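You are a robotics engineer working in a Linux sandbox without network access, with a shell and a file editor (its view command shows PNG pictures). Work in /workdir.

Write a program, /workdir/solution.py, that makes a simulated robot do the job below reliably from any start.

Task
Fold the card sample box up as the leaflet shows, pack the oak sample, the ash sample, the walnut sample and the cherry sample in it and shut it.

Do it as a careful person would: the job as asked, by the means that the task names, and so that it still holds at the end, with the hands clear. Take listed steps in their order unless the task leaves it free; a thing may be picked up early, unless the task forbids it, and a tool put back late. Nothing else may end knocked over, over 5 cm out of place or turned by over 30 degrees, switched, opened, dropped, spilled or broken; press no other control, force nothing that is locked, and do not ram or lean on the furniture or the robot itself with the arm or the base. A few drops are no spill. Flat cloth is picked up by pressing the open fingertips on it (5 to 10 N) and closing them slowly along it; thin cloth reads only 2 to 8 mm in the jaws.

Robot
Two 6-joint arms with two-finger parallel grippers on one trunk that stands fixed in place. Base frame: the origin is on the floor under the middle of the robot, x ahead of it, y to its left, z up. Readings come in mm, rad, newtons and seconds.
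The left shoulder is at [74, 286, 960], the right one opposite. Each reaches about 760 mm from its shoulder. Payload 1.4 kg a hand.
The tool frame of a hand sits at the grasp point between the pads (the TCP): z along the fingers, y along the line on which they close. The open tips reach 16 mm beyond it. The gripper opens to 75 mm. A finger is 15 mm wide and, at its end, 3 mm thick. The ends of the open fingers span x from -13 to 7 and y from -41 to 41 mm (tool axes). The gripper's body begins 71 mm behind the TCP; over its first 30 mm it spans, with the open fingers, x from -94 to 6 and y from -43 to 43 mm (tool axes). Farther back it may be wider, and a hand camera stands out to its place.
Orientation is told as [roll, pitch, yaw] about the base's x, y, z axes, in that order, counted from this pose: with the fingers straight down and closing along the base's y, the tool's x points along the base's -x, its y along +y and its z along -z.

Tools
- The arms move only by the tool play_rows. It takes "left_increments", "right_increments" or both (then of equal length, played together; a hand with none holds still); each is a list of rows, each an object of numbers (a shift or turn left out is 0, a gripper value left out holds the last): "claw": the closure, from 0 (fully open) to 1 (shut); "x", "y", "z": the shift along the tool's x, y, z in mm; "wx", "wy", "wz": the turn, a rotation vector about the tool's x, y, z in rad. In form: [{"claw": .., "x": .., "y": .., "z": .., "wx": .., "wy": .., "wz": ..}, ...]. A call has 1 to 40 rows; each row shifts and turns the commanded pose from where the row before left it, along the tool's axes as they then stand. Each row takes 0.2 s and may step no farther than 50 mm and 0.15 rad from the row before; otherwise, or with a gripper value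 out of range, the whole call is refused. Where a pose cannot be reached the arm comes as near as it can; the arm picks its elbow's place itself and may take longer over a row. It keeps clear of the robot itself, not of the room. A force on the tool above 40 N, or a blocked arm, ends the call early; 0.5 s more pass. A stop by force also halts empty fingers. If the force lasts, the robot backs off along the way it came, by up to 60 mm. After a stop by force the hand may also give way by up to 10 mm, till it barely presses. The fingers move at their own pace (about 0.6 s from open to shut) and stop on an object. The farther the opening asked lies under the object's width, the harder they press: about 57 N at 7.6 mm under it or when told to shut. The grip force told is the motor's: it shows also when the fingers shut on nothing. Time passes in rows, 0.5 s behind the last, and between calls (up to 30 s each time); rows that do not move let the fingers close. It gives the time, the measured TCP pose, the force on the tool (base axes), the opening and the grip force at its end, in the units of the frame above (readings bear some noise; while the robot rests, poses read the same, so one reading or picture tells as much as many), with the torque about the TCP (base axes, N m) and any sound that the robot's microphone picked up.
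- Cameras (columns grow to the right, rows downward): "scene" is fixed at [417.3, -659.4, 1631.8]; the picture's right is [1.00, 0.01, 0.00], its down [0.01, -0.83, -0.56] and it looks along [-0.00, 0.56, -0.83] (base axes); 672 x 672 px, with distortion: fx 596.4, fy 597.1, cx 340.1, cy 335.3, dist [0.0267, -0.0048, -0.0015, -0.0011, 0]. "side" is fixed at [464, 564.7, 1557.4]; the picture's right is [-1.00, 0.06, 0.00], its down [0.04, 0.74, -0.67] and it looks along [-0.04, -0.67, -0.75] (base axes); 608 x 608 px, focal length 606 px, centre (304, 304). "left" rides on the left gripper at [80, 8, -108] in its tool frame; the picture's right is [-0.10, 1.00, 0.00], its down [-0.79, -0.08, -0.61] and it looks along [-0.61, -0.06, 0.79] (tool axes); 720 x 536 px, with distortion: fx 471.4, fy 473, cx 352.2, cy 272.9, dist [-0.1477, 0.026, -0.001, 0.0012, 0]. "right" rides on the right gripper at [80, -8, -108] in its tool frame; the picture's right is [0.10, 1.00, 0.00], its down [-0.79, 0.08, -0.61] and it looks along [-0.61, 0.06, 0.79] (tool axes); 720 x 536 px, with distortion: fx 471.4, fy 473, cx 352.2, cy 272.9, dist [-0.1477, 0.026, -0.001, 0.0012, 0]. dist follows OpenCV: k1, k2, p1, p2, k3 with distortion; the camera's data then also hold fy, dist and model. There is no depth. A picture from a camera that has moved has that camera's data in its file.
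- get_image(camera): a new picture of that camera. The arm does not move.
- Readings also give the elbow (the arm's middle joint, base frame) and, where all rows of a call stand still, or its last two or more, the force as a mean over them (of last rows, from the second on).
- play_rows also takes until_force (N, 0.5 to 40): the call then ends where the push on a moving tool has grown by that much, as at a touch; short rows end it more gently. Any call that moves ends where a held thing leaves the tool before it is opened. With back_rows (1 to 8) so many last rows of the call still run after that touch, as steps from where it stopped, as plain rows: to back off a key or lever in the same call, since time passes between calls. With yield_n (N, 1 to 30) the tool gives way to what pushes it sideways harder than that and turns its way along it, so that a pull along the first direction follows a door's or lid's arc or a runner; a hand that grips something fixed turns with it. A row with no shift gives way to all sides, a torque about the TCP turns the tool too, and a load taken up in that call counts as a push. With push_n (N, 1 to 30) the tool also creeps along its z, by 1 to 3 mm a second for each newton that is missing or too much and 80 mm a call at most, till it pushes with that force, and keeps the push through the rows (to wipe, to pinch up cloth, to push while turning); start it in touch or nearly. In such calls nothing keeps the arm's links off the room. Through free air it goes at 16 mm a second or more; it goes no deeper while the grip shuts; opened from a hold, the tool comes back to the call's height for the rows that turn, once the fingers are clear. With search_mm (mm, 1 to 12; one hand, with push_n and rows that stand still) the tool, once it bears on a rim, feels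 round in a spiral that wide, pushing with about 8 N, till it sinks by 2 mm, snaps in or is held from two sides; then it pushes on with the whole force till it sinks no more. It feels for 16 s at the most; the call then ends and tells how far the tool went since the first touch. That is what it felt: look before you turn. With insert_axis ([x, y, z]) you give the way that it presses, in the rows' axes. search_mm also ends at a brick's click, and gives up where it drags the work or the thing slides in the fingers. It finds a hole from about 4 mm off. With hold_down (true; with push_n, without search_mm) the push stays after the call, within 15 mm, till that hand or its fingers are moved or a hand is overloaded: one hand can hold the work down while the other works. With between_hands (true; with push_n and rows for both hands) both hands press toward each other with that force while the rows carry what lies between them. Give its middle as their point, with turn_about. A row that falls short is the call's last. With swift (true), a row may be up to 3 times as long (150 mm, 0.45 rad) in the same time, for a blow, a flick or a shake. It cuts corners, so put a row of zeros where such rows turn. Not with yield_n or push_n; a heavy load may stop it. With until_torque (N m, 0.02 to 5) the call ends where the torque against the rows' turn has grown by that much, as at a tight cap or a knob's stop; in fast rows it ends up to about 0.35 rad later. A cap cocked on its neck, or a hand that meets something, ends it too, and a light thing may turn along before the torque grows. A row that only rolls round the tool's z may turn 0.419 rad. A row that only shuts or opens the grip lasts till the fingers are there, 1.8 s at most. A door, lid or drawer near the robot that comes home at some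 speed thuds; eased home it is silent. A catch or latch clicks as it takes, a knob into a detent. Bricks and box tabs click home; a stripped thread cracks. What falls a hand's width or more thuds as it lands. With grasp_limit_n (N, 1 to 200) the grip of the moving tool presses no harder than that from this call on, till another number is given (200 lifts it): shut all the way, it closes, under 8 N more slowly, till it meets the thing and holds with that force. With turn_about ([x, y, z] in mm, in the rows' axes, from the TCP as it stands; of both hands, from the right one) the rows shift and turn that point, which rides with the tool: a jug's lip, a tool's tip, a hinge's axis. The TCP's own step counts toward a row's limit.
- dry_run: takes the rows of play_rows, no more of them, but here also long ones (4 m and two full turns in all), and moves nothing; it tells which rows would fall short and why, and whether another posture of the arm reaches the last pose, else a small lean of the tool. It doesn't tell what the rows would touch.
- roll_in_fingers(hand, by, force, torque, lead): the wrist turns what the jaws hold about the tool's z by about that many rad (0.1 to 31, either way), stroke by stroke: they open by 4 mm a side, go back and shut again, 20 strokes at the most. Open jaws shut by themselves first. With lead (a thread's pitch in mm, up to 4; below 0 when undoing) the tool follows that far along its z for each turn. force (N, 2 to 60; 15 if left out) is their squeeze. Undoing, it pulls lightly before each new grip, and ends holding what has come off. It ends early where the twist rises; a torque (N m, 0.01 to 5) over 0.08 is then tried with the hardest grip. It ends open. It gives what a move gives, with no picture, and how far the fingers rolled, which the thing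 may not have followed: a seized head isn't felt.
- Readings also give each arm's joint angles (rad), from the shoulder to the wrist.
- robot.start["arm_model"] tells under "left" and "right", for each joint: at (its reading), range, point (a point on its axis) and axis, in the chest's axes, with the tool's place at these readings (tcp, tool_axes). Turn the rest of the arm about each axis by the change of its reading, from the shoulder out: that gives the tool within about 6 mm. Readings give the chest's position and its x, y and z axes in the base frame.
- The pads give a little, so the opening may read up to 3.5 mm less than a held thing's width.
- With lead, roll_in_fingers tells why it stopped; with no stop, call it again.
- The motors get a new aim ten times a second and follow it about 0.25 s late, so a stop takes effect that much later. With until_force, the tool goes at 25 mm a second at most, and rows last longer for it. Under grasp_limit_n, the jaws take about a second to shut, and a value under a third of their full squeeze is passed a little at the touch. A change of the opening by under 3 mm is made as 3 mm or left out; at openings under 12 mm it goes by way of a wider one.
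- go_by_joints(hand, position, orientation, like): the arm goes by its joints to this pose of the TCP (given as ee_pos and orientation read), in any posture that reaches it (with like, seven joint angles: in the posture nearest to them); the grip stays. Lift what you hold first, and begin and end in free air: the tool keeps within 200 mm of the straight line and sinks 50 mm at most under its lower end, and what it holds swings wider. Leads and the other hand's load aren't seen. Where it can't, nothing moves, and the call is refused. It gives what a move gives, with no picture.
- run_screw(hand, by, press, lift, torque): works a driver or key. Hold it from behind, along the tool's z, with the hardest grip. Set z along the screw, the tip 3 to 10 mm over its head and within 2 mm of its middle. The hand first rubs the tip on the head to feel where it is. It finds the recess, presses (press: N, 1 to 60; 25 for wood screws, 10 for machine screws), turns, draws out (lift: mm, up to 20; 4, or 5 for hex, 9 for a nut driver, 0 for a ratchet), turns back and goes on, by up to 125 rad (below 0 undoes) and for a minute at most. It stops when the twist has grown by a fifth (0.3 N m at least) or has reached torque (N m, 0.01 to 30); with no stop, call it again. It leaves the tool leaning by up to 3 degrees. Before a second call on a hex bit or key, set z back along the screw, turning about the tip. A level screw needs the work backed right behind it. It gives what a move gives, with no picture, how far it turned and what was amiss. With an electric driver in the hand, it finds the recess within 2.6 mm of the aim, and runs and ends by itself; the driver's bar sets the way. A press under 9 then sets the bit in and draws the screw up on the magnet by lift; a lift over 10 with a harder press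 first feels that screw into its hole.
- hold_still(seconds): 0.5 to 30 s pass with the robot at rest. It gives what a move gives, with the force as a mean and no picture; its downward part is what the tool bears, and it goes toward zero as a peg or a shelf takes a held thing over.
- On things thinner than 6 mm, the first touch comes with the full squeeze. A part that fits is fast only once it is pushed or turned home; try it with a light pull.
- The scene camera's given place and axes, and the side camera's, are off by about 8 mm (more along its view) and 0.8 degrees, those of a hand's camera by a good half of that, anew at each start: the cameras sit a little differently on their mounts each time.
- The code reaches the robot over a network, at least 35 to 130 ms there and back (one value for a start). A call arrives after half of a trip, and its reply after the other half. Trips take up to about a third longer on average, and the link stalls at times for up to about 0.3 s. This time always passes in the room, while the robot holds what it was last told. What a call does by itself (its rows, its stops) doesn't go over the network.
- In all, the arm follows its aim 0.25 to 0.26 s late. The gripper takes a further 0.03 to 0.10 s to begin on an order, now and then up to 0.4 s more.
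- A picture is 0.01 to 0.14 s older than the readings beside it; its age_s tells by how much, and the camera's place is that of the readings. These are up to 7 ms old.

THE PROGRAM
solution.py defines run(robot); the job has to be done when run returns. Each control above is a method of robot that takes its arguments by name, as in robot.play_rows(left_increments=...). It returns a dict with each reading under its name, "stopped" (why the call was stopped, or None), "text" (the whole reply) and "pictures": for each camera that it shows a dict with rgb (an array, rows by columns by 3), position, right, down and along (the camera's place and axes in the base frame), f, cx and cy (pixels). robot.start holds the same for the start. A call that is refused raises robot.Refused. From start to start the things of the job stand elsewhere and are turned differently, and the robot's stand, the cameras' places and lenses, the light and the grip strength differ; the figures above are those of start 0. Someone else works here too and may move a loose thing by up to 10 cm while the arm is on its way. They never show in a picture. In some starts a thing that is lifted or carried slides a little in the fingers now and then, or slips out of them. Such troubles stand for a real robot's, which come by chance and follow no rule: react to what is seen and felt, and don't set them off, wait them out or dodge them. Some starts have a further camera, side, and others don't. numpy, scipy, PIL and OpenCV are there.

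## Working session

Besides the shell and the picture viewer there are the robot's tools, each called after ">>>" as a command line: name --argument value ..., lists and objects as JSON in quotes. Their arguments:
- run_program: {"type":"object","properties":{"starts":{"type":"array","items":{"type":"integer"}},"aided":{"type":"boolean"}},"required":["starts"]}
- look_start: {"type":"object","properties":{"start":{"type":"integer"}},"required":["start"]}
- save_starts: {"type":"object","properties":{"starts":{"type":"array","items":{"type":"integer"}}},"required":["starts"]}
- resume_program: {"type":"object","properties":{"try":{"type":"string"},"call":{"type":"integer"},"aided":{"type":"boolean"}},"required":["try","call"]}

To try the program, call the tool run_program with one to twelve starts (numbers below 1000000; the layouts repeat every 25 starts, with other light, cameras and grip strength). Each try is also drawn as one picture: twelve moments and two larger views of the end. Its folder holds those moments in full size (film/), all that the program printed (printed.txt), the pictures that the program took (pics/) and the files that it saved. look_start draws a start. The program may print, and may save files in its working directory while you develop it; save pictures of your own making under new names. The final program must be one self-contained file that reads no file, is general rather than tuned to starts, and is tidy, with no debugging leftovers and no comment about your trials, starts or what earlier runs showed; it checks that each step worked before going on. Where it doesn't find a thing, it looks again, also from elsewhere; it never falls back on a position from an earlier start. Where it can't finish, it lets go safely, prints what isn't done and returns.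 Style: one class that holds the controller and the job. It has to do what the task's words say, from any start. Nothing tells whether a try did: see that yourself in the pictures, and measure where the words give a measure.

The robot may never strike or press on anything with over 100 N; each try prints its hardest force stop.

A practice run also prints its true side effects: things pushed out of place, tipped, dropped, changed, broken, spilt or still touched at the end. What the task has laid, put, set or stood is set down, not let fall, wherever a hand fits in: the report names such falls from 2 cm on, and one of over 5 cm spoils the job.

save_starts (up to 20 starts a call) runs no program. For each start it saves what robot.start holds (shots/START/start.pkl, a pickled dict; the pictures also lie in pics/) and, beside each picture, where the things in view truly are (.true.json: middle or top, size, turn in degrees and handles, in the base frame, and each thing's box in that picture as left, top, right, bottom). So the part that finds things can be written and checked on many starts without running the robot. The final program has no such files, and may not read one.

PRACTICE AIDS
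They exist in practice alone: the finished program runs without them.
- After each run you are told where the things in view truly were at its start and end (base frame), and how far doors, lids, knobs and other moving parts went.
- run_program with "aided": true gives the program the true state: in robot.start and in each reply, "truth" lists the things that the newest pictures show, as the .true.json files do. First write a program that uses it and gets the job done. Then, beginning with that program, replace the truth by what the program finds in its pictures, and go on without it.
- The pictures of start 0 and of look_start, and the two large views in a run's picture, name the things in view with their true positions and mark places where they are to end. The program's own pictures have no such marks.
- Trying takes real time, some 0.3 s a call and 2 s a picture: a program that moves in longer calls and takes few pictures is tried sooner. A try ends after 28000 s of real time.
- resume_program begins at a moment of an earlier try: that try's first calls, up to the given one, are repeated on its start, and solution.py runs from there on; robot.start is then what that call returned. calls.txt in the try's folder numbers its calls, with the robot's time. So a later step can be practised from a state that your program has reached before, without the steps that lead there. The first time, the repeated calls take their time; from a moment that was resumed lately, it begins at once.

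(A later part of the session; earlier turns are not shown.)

>>> run_program --starts '[600,602,604,609,611,613]'

```text
start 600: the program ran to its end; ended at 1037 s after 620 calls; force stops 0; side effects: none; picture: runs/083_start600/film.png
truly, at the start (base frame, mm): card sample box middle [395.0, -117.0, 741.0], turned -24.0 degrees; oak sample middle [530.0, -312.0, 748.0], turned 42.0 degrees; card sample box inside top [396.0, -116.0, 743.0], turned -24.0 degrees; ash sample middle [514.0, -468.0, 748.0], turned -172.0 degrees; walnut sample middle [365.0, 234.0, 748.0], turned -86.0 degrees; cherry sample middle [460.0, 254.0, 748.0], turned -89.0 degrees; card sample box left back ear middle [329.0, 21.0, 741.0], turned to 0.0 degrees (shut 90.0, open 0.0); card sample box left lid wing middle [379.0, 108.0, 741.0], turned to 0.0 degrees (shut 90.0, open 0.0); card sample box left side middle [289.0, -71.0, 741.0], turned to 0.0 degrees (shut 90.0, open 0.0); card sample box back wall middle [435.0, -25.0, 741.0], turned to -0.0 degrees (shut 90.0, open 0.0); card sample box lid middle [474.0, 62.0, 741.0], turned to 0.0 degrees (shut 90.0, open 0.0); card sample box left front ear middle [248.0, -165.0, 741.0], turned to -0.0 degrees (shut 90.0, open 0.0); card sample box lid flap middle [510.0, 146.0, 741.0], turned to 0.0 degrees (shut 90.0, open 0.0); card sample box front wall middle [354.0, -210.0, 741.0], turned to -0.0 degrees (shut 90.0, open 0.0); card sample box right back ear middle [541.0, -72.0, 741.0], turned to 0.0 degrees (shut 90.0, open 0.0); card sample box wall top middle [343.0, -235.0, 741.0], turned to -0.0 degrees (shut 90.0, open 0.0)
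truly, at the end (base frame, mm): card sample box middle [393.0, -118.0, 742.0], turned 2.0 degrees; oak sample middle [421.0, -389.0, 748.0], turned -14.0 degrees; card sample box inside top [393.0, -117.0, 743.0], turned 2.0 degrees; ash sample middle [514.0, -468.0, 748.0], turned -172.0 degrees; walnut sample middle [333.0, 436.0, 748.0], turned -64.0 degrees; cherry sample middle [423.0, 390.0, 748.0], turned -76.0 degrees; card sample box inner wall middle [399.0, -273.0, 742.0], turned to 0.1 degrees (shut 90.0, open 0.0); card sample box lid flap middle [382.0, 169.0, 741.0], turned to -0.0 degrees (shut 90.0, open 0.0); card sample box wall top middle [398.0, -246.0, 742.0], turned to -0.1 degrees (shut 90.0, open 0.0); card sample box left front ear middle [292.0, -225.0, 762.0], turned to -6.8 degrees (shut 90.0, open 0.0); card sample box front wall middle [397.0, -219.0, 742.0], turned to 0.0 degrees (shut 90.0, open 0.0); card sample box right front ear middle [497.0, -217.0, 764.0], turned to -3.2 degrees (shut 90.0, open 0.0); card sample box lid middle [385.0, 78.0, 741.0], turned to 0.0 degrees (shut 90.0, open 0.0); card sample box left lid wing middle [280.0, 77.0, 747.0], turned to 16.1 degrees (shut 90.0, open 0.0); card sample box right lid wing middle [490.0, 85.0, 742.0], turned to 0.1 degrees (shut 90.0, open 0.0); card sample box left side middle [291.0, -122.0, 763.0], turned to 65.3 degrees (shut 90.0, open 0.0)
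truly, parts that move: card sample box left back ear turns from 90 (shut) to 0 (open) degrees: 0 at the start, -27.5 to 23.7 on the way, 4.4 at the end; card sample box left lid wing turns from 90 (shut) to 0 (open) degrees: 0 at the start, 0 to 42.1 on the way, 16.1 at the end; card sample box left side turns from 90 (shut) to 0 (open) degrees: 0 at the start, 0 to 146.6 on the way, 65.3 at the end; card sample box back wall turns from 90 (shut) to 0 (open) degrees: -0 at the start, -9 to -0 on the way, -0 at the end; card sample box lid turns from 90 (shut) to 0 (open) degrees: 0 at the start, 0 to 6.8 on the way, 0 at the end; card sample box left front ear turns from 90 (shut) to 0 (open) degrees: -0 at the start, -27.6 to -0 on the way, -6.8 at the end; card sample box lid flap turns from 90 (shut) to 0 (open) degrees: 0 at the start, 0 to 0.1 on the way, -0 at the end; card sample box front wall turns from 90 (shut) to 0 (open) degrees: -0 at the start, -0 to 2.2 on the way, 0 at the end
Stopped while sliding the box to its working place: left hand out of reach, approached as far as the arm can
Stopped while folding the near back ear in: left hand out of reach, approached as far as the arm can
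Stopped while folding the near back ear in: left hand out of reach, approached as far as the arm can
Not finished: gave up while folding the near back ear in (4 tries did not do it); this and the later steps are not done.

start 602: the program ran to its end; ended at 2162 s after 1289 calls; force stops 0; side effects: none; picture: runs/083_start602/film.png
truly, at the start (base frame, mm): card sample box middle [457.0, -10.0, 741.0], turned 10.0 degrees; oak sample middle [637.0, -257.0, 748.0], turned 111.0 degrees; card sample box inside top [457.0, -9.0, 743.0], turned 10.0 degrees; ash sample middle [428.0, -258.0, 748.0], turned 161.0 degrees; walnut sample middle [479.0, 378.0, 748.0], turned 49.0 degrees; cherry sample middle [379.0, 437.0, 748.0], turned 38.0 degrees; card sample box left side middle [343.0, -30.0, 741.0], turned to 0.0 degrees (shut 90.0, open 0.0); card sample box left front ear middle [362.0, -131.0, 741.0], turned to -0.0 degrees (shut 90.0, open 0.0); card sample box left lid wing middle [319.0, 168.0, 741.0], turned to 0.0 degrees (shut 90.0, open 0.0); card sample box left back ear middle [326.0, 68.0, 741.0], turned to 0.0 degrees (shut 90.0, open 0.0); card sample box lid middle [423.0, 183.0, 741.0], turned to 0.0 degrees (shut 90.0, open 0.0); card sample box lid flap middle [407.0, 273.0, 741.0], turned to 0.0 degrees (shut 90.0, open 0.0); card sample box back wall middle [440.0, 89.0, 741.0], turned to -0.0 degrees (shut 90.0, open 0.0); card sample box front wall middle [475.0, -109.0, 741.0], turned to -0.0 degrees (shut 90.0, open 0.0); card sample box wall top middle [480.0, -136.0, 741.0], turned to -0.0 degrees (shut 90.0, open 0.0); card sample box inner wall middle [485.0, -163.0, 741.0], turned to 0.0 degrees (shut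 90.0, open 0.0)
truly, at the end (base frame, mm): card sample box middle [399.0, -107.0, 741.0], turned 3.0 degrees; card sample box wall top middle [403.0, -180.0, 790.0], turned to 88.2 degrees (shut 90.0, open 0.0); card sample box front wall middle [403.0, -183.0, 766.0], turned to 89.4 degrees (shut 90.0, open 0.0); card sample box left front ear middle [340.0, -183.0, 766.0], turned to 89.6 degrees (shut 90.0, open 0.0); card sample box inner wall middle [402.0, -176.0, 766.0], turned to 90.9 degrees (shut 90.0, open 0.0); card sample box lid middle [398.0, -100.0, 786.0], turned to 95.1 degrees (shut 90.0, open 0.0); card sample box left side middle [307.0, -112.0, 766.0], turned to 89.7 degrees (shut 90.0, open 0.0); card sample box left lid wing middle [313.0, -107.0, 768.0], turned to 94.7 degrees (shut 90.0, open 0.0); card sample box back wall middle [394.0, -29.0, 766.0], turned to 87.6 degrees (shut 90.0, open 0.0); card sample box right side middle [490.0, -102.0, 766.0], turned to 89.7 degrees (shut 90.0, open 0.0)
truly, parts that move: card sample box left side turns from 90 (shut) to 0 (open) degrees: 0 at the start, 0 to 149.6 on the way, 89.7 at the end; card sample box left front ear turns from 90 (shut) to 0 (open) degrees: -0 at the start, -38 to 161 on the way, 89.6 at the end; card sample box left lid wing turns from 90 (shut) to 0 (open) degrees: 0 at the start, 0 to 170.2 on the way, 94.7 at the end; card sample box left back ear turns from 90 (shut) to 0 (open) degrees: 0 at the start, -38 to 159.6 on the way, 89.5 at the end; card sample box lid turns from 90 (shut) to 0 (open) degrees: 0 at the start, -2.8 to 95.1 on the way, 95.1 at the end; card sample box lid flap turns from 90 (shut) to 0 (open) degrees: 0 at the start, 0 to 110.6 on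 the way, 84.6 at the end; card sample box back wall turns from 90 (shut) to 0 (open) degrees: -0 at the start, -0 to 90.5 on the way, 87.6 at the end; card sample box front wall turns from 90 (shut) to 0 (open) degrees: -0 at the start, -0.1 to 90.6 on the way, 89.4 at the end
The box is folded, packed and shut.

start 604: the program ran to its end; ended at 2177 s after 1352 calls; force stops 0; side effects: none; picture: runs/083_start604/film.png
truly, at the start (base frame, mm): card sample box middle [487.0, 102.0, 741.0], turned 168.0 degrees; oak sample middle [598.0, -271.0, 748.0], turned 45.0 degrees; card sample box inside top [486.0, 100.0, 743.0], turned 168.0 degrees; ash sample middle [300.0, -210.0, 748.0], turned 28.0 degrees; walnut sample middle [392.0, 334.0, 748.0], turned 158.0 degrees; cherry sample middle [515.0, 566.0, 748.0], turned -171.0 degrees; card sample box right lid wing middle [342.0, -71.0, 741.0], turned to 0.0 degrees (shut 90.0, open 0.0); card sample box right front ear middle [395.0, 226.0, 741.0], turned to -0.0 degrees (shut 90.0, open 0.0); card sample box right back ear middle [353.0, 28.0, 741.0], turned to 0.0 degrees (shut 90.0, open 0.0); card sample box lid middle [445.0, -90.0, 741.0], turned to 0.0 degrees (shut 90.0, open 0.0); card sample box lid flap middle [426.0, -179.0, 741.0], turned to 0.0 degrees (shut 90.0, open 0.0); card sample box right side middle [373.0, 126.0, 741.0], turned to 0.0 degrees (shut 90.0, open 0.0); card sample box back wall middle [465.0, 3.0, 741.0], turned to -0.0 degrees (shut 90.0, open 0.0); card sample box front wall middle [508.0, 200.0, 741.0], turned to -0.0 degrees (shut 90.0, open 0.0); card sample box wall top middle [513.0, 227.0, 741.0], turned to -0.0 degrees (shut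 90.0, open 0.0); card sample box inner wall middle [519.0, 253.0, 741.0], turned to 0.0 degrees (shut 90.0, open 0.0)
truly, at the end (base frame, mm): card sample box middle [397.0, 112.0, 741.0], turned 174.0 degrees; card sample box wall top middle [404.0, 185.0, 790.0], turned to 88.3 degrees (shut 90.0, open 0.0); card sample box front wall middle [405.0, 188.0, 766.0], turned to 89.4 degrees (shut 90.0, open 0.0); card sample box inner wall middle [404.0, 181.0, 766.0], turned to 90.9 degrees (shut 90.0, open 0.0); card sample box lid flap middle [403.0, 177.0, 765.0], turned to 85.3 degrees (shut 90.0, open 0.0); card sample box lid middle [396.0, 105.0, 787.0], turned to 94.4 degrees (shut 90.0, open 0.0); card sample box right side middle [306.0, 121.0, 766.0], turned to 89.7 degrees (shut 90.0, open 0.0); card sample box right lid wing middle [311.0, 116.0, 769.0], turned to 92.7 degrees (shut 90.0, open 0.0); card sample box back wall middle [389.0, 35.0, 766.0], turned to 87.5 degrees (shut 90.0, open 0.0); card sample box left lid wing middle [482.0, 98.0, 769.0], turned to 91.8 degrees (shut 90.0, open 0.0); card sample box left side middle [488.0, 102.0, 766.0], turned to 89.7 degrees (shut 90.0, open 0.0); card sample box left back ear middle [453.0, 32.0, 766.0], turned to 89.4 degrees (shut 90.0, open 0.0)
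truly, parts that move: card sample box right lid wing turns from 90 (shut) to 0 (open) degrees: 0 at the start, 0 to 166.4 on the way, 92.7 at the end; card sample box right front ear turns from 90 (shut) to 0 (open) degrees: -0 at the start, -13.6 to 160.8 on the way, 89.6 at the end; card sample box right back ear turns from 90 (shut) to 0 (open) degrees: 0 at the start, -13.6 to 155.7 on the way, 89.4 at the end; card sample box lid turns from 90 (shut) to 0 (open) degrees: 0 at the start, -2.6 to 94.8 on the way, 94.4 at the end; card sample box lid flap turns from 90 (shut) to 0 (open) degrees: 0 at the start, 0 to 117.5 on the way, 85.3 at the end; card sample box right side turns from 90 (shut) to 0 (open) degrees: 0 at the start, 0 to 141.2 on the way, 89.7 at the end; card sample box back wall turns from 90 (shut) to 0 (open) degrees: -0 at the start, -0.1 to 90.5 on the way, 87.5 at the end; card sample box front wall turns from 90 (shut) to 0 (open) degrees: -0 at the start, -0.1 to 91.6 on the way, 89.4 at the end
The box is folded, packed and shut.

start 609: the program ran to its end; ended at 2193 s after 1364 calls; force stops 0; side effects: none; picture: runs/083_start609/film.png
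truly, at the start (base frame, mm): card sample box middle [482.0, -110.0, 741.0], turned 35.0 degrees; oak sample middle [588.0, -423.0, 748.0], turned 10.0 degrees; card sample box inside top [482.0, -108.0, 743.0], turned 35.0 degrees; ash sample middle [497.0, -401.0, 748.0], turned -171.0 degrees; walnut sample middle [475.0, 310.0, 748.0], turned -111.0 degrees; cherry sample middle [527.0, 174.0, 748.0], turned 4.0 degrees; card sample box lid flap middle [319.0, 126.0, 741.0], turned to 0.0 degrees (shut 90.0, open 0.0); card sample box left front ear middle [446.0, -260.0, 741.0], turned to -0.0 degrees (shut 90.0, open 0.0); card sample box right lid wing middle [456.0, 114.0, 741.0], turned to 0.0 degrees (shut 90.0, open 0.0); card sample box left side middle [387.0, -176.0, 741.0], turned to 0.0 degrees (shut 90.0, open 0.0)
truly, at the end (base frame, mm): card sample box middle [390.0, -102.0, 741.0], turned 6.0 degrees; card sample box wall top middle [398.0, -176.0, 790.0], turned to 88.0 degrees (shut 90.0, open 0.0); card sample box front wall middle [398.0, -179.0, 766.0], turned to 89.4 degrees (shut 90.0, open 0.0); card sample box inner wall middle [397.0, -172.0, 766.0], turned to 91.1 degrees (shut 90.0, open 0.0); card sample box lid middle [389.0, -95.0, 786.0], turned to 95.1 degrees (shut 90.0, open 0.0); card sample box left side middle [299.0, -112.0, 766.0], turned to 89.7 degrees (shut 90.0, open 0.0); card sample box left lid wing middle [305.0, -107.0, 768.0], turned to 95.4 degrees (shut 90.0, open 0.0); card sample box back wall middle [382.0, -25.0, 766.0], turned to 87.6 degrees (shut 90.0, open 0.0); card sample box left back ear middle [318.0, -36.0, 766.0], turned to 89.5 degrees (shut 90.0, open 0.0); card sample box right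 side middle [481.0, -93.0, 766.0], turned to 89.7 degrees (shut 90.0, open 0.0)
truly, parts that move: card sample box lid flap turns from 90 (shut) to 0 (open) degrees: 0 at the start, 0 to 110 on the way, 84.6 at the end; card sample box left front ear turns from 90 (shut) to 0 (open) degrees: -0 at the start, -38.2 to 160 on the way, 89.6 at the end; card sample box right lid wing turns from 90 (shut) to 0 (open) degrees: 0 at the start, 0 to 172 on the way, 96.7 at the end; card sample box left side turns from 90 (shut) to 0 (open) degrees: 0 at the start, 0 to 149.6 on the way, 89.7 at the end; card sample box inner wall turns from 90 (shut) to 0 (open) degrees: 0 at the start, 0 to 127.7 on the way, 91.1 at the end; card sample box wall top turns from 90 (shut) to 0 (open) degrees: -0 at the start, -0.5 to 89.5 on the way, 88 at the end; card sample box left back ear turns from 90 (shut) to 0 (open) degrees: 0 at the start, -38.1 to 158.9 on the way, 89.5 at the end; card sample box front wall turns from 90 (shut) to 0 (open) degrees: -0 at the start, -0.1 to 90.6 on the way, 89.4 at the end
The box is folded, packed and shut.

start 611: the program ran to its end; ended at 2407 s after 1401 calls; force stops 0; side effects: none; picture: runs/083_start611/film.png
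truly, at the start (base frame, mm): card sample box middle [400.0, -243.0, 741.0], turned 44.0 degrees; oak sample middle [332.0, -466.0, 748.0], turned 78.0 degrees; card sample box inside top [399.0, -241.0, 743.0], turned 44.0 degrees; ash sample middle [571.0, -423.0, 748.0], turned -92.0 degrees; walnut sample middle [527.0, 228.0, 748.0], turned -2.0 degrees; cherry sample middle [548.0, 124.0, 748.0], turned 29.0 degrees; card sample box left back ear middle [247.0, -251.0, 741.0], turned to 0.0 degrees (shut 90.0, open 0.0); card sample box left side middle [317.0, -323.0, 741.0], turned to 0.0 degrees (shut 90.0, open 0.0); card sample box back wall middle [330.0, -170.0, 741.0], turned to -0.0 degrees (shut 90.0, open 0.0); card sample box left lid wing middle [186.0, -172.0, 741.0], turned to 0.0 degrees (shut 90.0, open 0.0); card sample box lid middle [264.0, -101.0, 741.0], turned to -0.0 degrees (shut 90.0, open 0.0); card sample box left front ear middle [388.0, -397.0, 741.0], turned to -0.0 degrees (shut 90.0, open 0.0); card sample box front wall middle [470.0, -315.0, 741.0], turned to -0.0 degrees (shut 90.0, open 0.0); card sample box right back ear middle [414.0, -90.0, 741.0], turned to 0.0 degrees (shut 90.0, open 0.0); card sample box right side middle [483.0, -162.0, 741.0], turned to -0.0 degrees (shut 90.0, open 0.0); card sample box wall top middle [489.0, -335.0, 741.0], turned to -0.0 degrees (shut 90.0, open 0.0)
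truly, at the end (base frame, mm): card sample box middle [385.0, -107.0, 741.0], turned 8.0 degrees; card sample box wall top middle [394.0, -180.0, 790.0], turned to 89.2 degrees (shut 90.0, open 0.0); card sample box front wall middle [395.0, -183.0, 766.0], turned to 89.4 degrees (shut 90.0, open 0.0); card sample box inner wall middle [394.0, -176.0, 766.0], turned to 90.0 degrees (shut 90.0, open 0.0); card sample box lid middle [384.0, -100.0, 786.0], turned to 95.1 degrees (shut 90.0, open 0.0); card sample box left side middle [294.0, -119.0, 766.0], turned to 89.7 degrees (shut 90.0, open 0.0); card sample box left lid wing middle [300.0, -114.0, 768.0], turned to 96.8 degrees (shut 90.0, open 0.0); card sample box back wall middle [374.0, -30.0, 766.0], turned to 87.6 degrees (shut 90.0, open 0.0); card sample box right side middle [476.0, -95.0, 766.0], turned to 89.7 degrees (shut 90.0, open 0.0); sample box leaflet middle [758.0, -191.0, 873.0], turned -94.0 degrees
truly, parts that move: card sample box left back ear turns from 90 (shut) to 0 (open) degrees: 0 at the start, -31.7 to 154.1 on the way, 89.5 at the end; card sample box left side turns from 90 (shut) to 0 (open) degrees: 0 at the start, 0 to 148 on the way, 89.7 at the end; card sample box back wall turns from 90 (shut) to 0 (open) degrees: -0 at the start, -0.1 to 90.5 on the way, 87.6 at the end; card sample box left lid wing turns from 90 (shut) to 0 (open) degrees: 0 at the start, 0 to 172 on the way, 96.8 at the end; card sample box lid turns from 90 (shut) to 0 (open) degrees: -0 at the start, -2.6 to 95.1 on the way, 95.1 at the end; card sample box left front ear turns from 90 (shut) to 0 (open) degrees: -0 at the start, -31.8 to 164 on the way, 89.6 at the end; card sample box front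 wall turns from 90 (shut) to 0 (open) degrees: -0 at the start, -0.1 to 90.6 on the way, 89.4 at the end; card sample box right back ear turns from 90 (shut) to 0 (open) degrees: 0 at the start, -19.5 to 157 on the way, 89.5 at the end
The box is folded, packed and shut.

start 613: the program ran to its end; ended at 2158 s after 1348 calls; force stops 0; side effects: none; picture: runs/083_start613/film.png
truly, at the start (base frame, mm): card sample box middle [463.0, 20.0, 741.0], turned -7.0 degrees; oak sample middle [492.0, -314.0, 748.0], turned 80.0 degrees; card sample box inside top [463.0, 22.0, 743.0], turned -7.0 degrees; ash sample middle [580.0, -331.0, 748.0], turned 22.0 degrees; walnut sample middle [450.0, 513.0, 748.0], turned 146.0 degrees; cherry sample middle [644.0, 311.0, 748.0], turned -39.0 degrees; card sample box inner wall middle [445.0, -134.0, 741.0], turned to 0.0 degrees (shut 90.0, open 0.0); card sample box wall top middle [448.0, -107.0, 741.0], turned to -0.0 degrees (shut 90.0, open 0.0); card sample box left front ear middle [336.0, -68.0, 741.0], turned to -0.0 degrees (shut 90.0, open 0.0); card sample box front wall middle [451.0, -80.0, 741.0], turned to -0.0 degrees (shut 90.0, open 0.0); card sample box left side middle [348.0, 34.0, 741.0], turned to 0.0 degrees (shut 90.0, open 0.0); card sample box right front ear middle [566.0, -95.0, 741.0], turned to -0.0 degrees (shut 90.0, open 0.0); card sample box right side middle [578.0, 7.0, 741.0], turned to 0.0 degrees (shut 90.0, open 0.0); card sample box lid flap middle [496.0, 306.0, 741.0], turned to 0.0 degrees (shut 90.0, open 0.0); card sample box left back ear middle [360.0, 133.0, 741.0], turned to 0.0 degrees (shut 90.0, open 0.0); card sample box back wall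 middle [474.0, 120.0, 741.0], turned to -0.0 degrees (shut 90.0, open 0.0)
truly, at the end (base frame, mm): card sample box middle [395.0, -98.0, 741.0], turned 7.0 degrees; card sample box wall top middle [404.0, -171.0, 790.0], turned to 85.4 degrees (shut 90.0, open 0.0); card sample box front wall middle [404.0, -174.0, 766.0], turned to 89.4 degrees (shut 90.0, open 0.0); card sample box inner wall middle [403.0, -167.0, 766.0], turned to 93.7 degrees (shut 90.0, open 0.0); card sample box lid middle [394.0, -91.0, 786.0], turned to 94.9 degrees (shut 90.0, open 0.0); card sample box left side middle [304.0, -109.0, 766.0], turned to 89.7 degrees (shut 90.0, open 0.0); card sample box back wall middle [385.0, -21.0, 766.0], turned to 87.5 degrees (shut 90.0, open 0.0); card sample box left lid wing middle [309.0, -103.0, 768.0], turned to 95.0 degrees (shut 90.0, open 0.0); card sample box right back ear middle [450.0, -17.0, 766.0], turned to 89.4 degrees (shut 90.0, open 0.0); card sample box right lid wing middle [479.0, -83.0, 768.0], turned to 93.8 degrees (shut 90.0, open 0.0); card sample box right side middle [486.0, -87.0, 766.0], turned to 89.7 degrees (shut 90.0, open 0.0)
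truly, parts that move: card sample box inner wall turns from 90 (shut) to 0 (open) degrees: 0 at the start, 0 to 127.1 on the way, 93.7 at the end; card sample box wall top turns from 90 (shut) to 0 (open) degrees: -0 at the start, -0.5 to 89.3 on the way, 85.4 at the end; card sample box left front ear turns from 90 (shut) to 0 (open) degrees: -0 at the start, -27.9 to 165.1 on the way, 89.6 at the end; card sample box front wall turns from 90 (shut) to 0 (open) degrees: -0 at the start, -0.1 to 90.6 on the way, 89.4 at the end; card sample box left side turns from 90 (shut) to 0 (open) degrees: 0 at the start, 0 to 146.9 on the way, 89.7 at the end; card sample box right front ear turns from 90 (shut) to 0 (open) degrees: -0 at the start, -16.9 to 162.6 on the way, 89.6 at the end; card sample box right side turns from 90 (shut) to 0 (open) degrees: 0 at the start, 0 to 142.4 on the way, 89.7 at the end; card sample box lid flap turns from 90 (shut) to 0 (open) degrees: 0 at the start, 0 to 115.9 on the way, 84.8 at the end
The box is folded, packed and shut.
```

View /workdir/runs/083_start600/film.png

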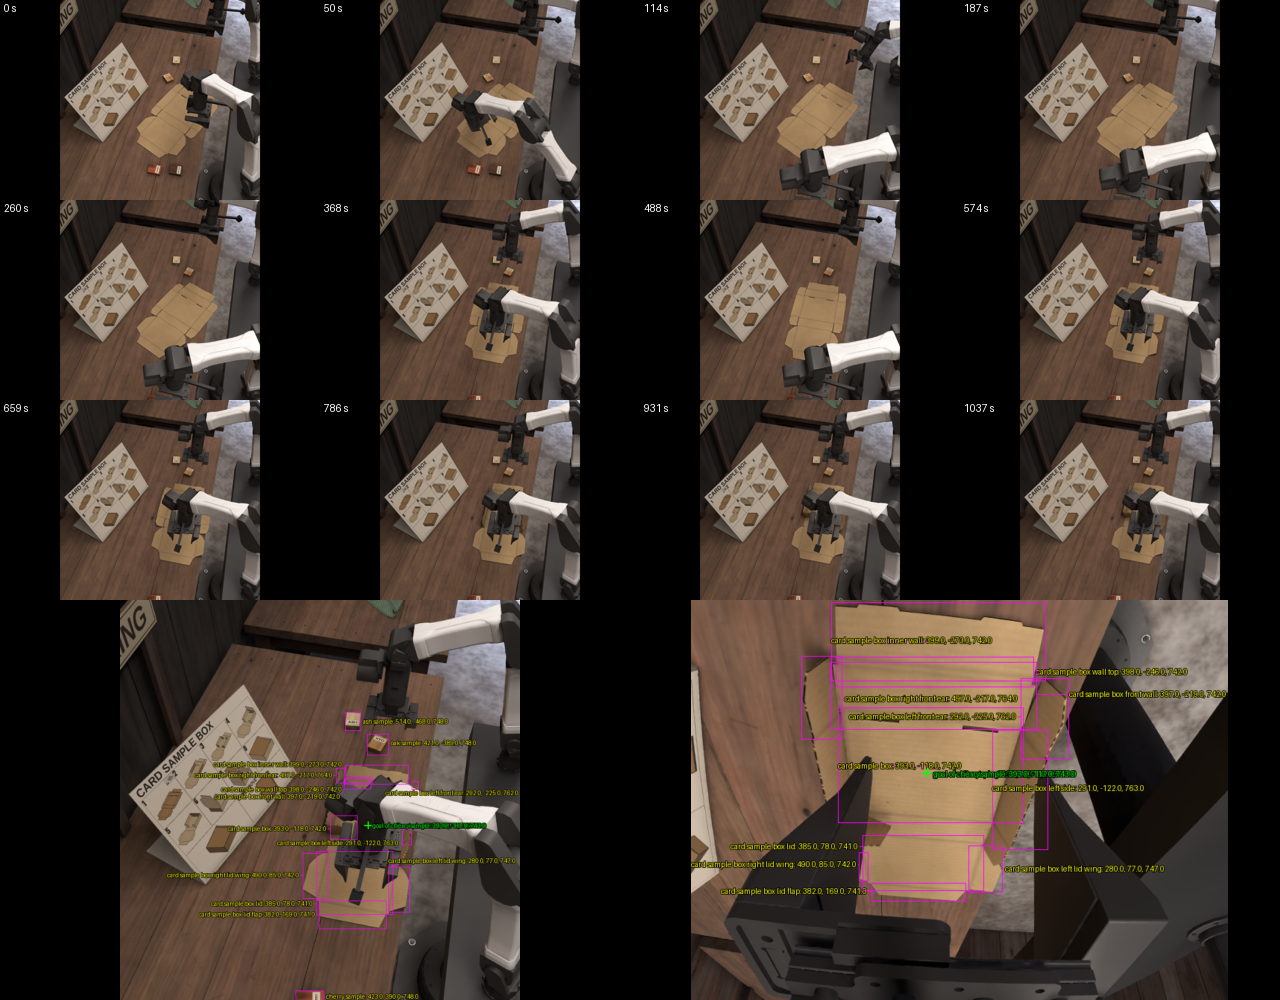

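```bash
cd /workdir && ls runs/083_start600 && cat runs/083_start600/printed.txt && wc -l runs/083_start600/calls.txt && head -c 1500 runs/083_start600/calls.txt; ls; ls src; cat build.sh mk.sh an.sh tr.sh
```

```text
calls.txt
film
film.png
pics
printed.txt
solution.py
Stopped while sliding the box to its working place: left hand out of reach, approached as far as the arm can
Stopped while folding the near back ear in: left hand out of reach, approached as far as the arm can
Stopped while folding the near back ear in: left hand out of reach, approached as far as the arm can
Not finished: gave up while folding the near back ear in (4 tries did not do it); this and the later steps are not done.
620 runs/083_start600/calls.txt
1 0.8 s go_by_joints
2 1.6 s go_by_joints
3 6.6 s play_rows
4 9.0 s play_rows
5 9.1 s get_image
6 9.2 s get_image
7 10.7 s play_rows
8 11.9 s play_rows
9 12.0 s get_image
10 12.1 s get_image
11 17.9 s play_rows
12 18.0 s get_image
13 22.5 s play_rows
14 22.6 s get_image
15 26.1 s play_rows
16 26.2 s get_image
17 29.5 s play_rows
18 29.5 s get_image
19 34.9 s play_rows
20 34.9 s get_image
21 41.9 s play_rows
22 41.9 s get_image
23 46.5 s play_rows
24 50.3 s play_rows
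25 50.4 s get_image
26 53.5 s play_rows
27 53.5 s get_image
28 58.3 s play_rows
29 58.3 s get_image
30 65.1 s play_rows
31 65.1 s get_image
32 69.1 s play_rows
33 69.2 s get_image
34 75.1 s play_rows
35 75.2 s get_image
36 79.1 s play_rows
37 80.3 s play_rows
38 81.5 s play_rows
39 81.5 s get_image
40 81.6 s get_image
41 83.2 s play_rows
42 84.4 s play_rows
43 84.5 s get_image
44 84.6 s get_image
45 90.4 s play_rows
46 90.5 s get_image
47 95.0 s play_rows
48 95.1 s get_image
49 98.6 s play_rows
50 98.7 s get_image
51 102.0 s play_rows
52 102.0 s get_image
53 107.3 s play_rows
54 107.4 s get_image
55 114.3 s play_rows
56 114.4 s get_image
57 119.9 s play_rows
58 120.0 s get_image
59 125.3 s play_rows
60 125.4 s get_image
61 131.9 s play_rows
62 132.0 s get_image
63 137.5 s play_rows
64 141.3 s play_rows
65 141.4 s get_image
66 144.5 s play_rows
67 144.6 s get_image
68 149.3 s play_rows
69 149.3 s get_image
70 156.1 s play_rows
71 156.2 s get_image
72 160.1 s play_rows
73 160.1 s get_image
74 166.1 s play_rows
75 16NOTES.md
__pycache__
ag.py
an.sh
build.sh
cal1.py
cal2.py
ck.py
cm.py
cmp2.py
cmp_new.pkl
cmp_old.pkl
cmp_two.pkl
cmpv.py
core.py
dev.py
ds.py
e1.py
ed.py
exp.py
fake.py
fh.py
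final.py
final_064.py
final_065.py
final_067.py
final_072.py
final_077.py
final_083.py
fit0.py
fit1.py
fk.py
fkall.sh
fn.py
geo0.py
hd.py
hv.py
id1.py
job.py
last.py
lib.py
mk.sh
mo.py
model.py
mont.py
o1.py
o2.py
o3.py
old
opt.py
ov.py
pics
pt2.py
pts.pkl
pts.py
q.py
reach.py
rect0.py
rect1.py
rg.py
runs
shots
solution.py
src
src_061
src_064
src_072
src_077
src_083
start0
t1.py
t2.py
t3.py
t4.py
t5.py
t6.py
t7.py
t8.py
t9.py
tk.py
tr.py
tr.sh
tv.py
v
wrap.py
1_head.py
2_arm.py
3_sight.py
3b_track.py
4_calib.py
5_spot.py
6_survey.py
7_samples.py
8_fold.py
9_job.py
cd /workdir && cat $(ls src/*.py | LC_ALL=C sort) > final.py
# sh mk.sh 'cls=Exp,cks={..}' : build final.py and write the dev solution.py
cd /workdir && sh build.sh && printf "import sys\nsys.path.insert(0,'/workdir')\nfrom wrap import go\nfrom exp import *\n\n\ndef run(robot):\n    go(robot,$1)\n" > solution.py && cd /tmp && python3 -c "import runpy; runpy.run_path('/workdir/solution.py')['run']" && echo ok
# sh an.sh RUN : anomalies and retry counts
for d in runs/$1_start*; do echo "== ${d#runs/} $(grep -oE '^[0-9]+ [a-z_]+>' $d/log.txt | cut -d' ' -f2 | sort | uniq -c | awk '{printf "%s%s ",$2,$1}')"
grep -E "Stopped|Not fin|JUMP|SHARE|ERR|\| +[a-zA-Z]+[-+]|False|thud|Trace|Error|^edge" $d/log.txt | cut -c1-${W:-150}; done
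#!/bin/sh
# tr.sh RUN START FROM TO [f|r|b]
awk -v a=$3 -v b=$4 '$1>=a && $1<=b' runs/$1_start$2/trace.txt | python3 -c "
import sys,re
w='${5:-b}'; last={}
for l in sys.stdin:
    p=[x.strip() for x in l.split('|')]; A=dict(re.findall(r'(\w+)=(-?\d+)',p[3])); box=p[3].split()[1]
    ch=' '.join('%s=%s'%(k,v) for k,v in A.items() if abs(int(v)-int(last.get(k,0)))>1)
    for k,v in A.items():
        if abs(int(v)-int(last.get(k,0)))>1: last[k]=v
    print(p[0].split()[0],p[1] if w in 'fb' else '',p[2] if w in 'rb' else '',box,ch)
"
```

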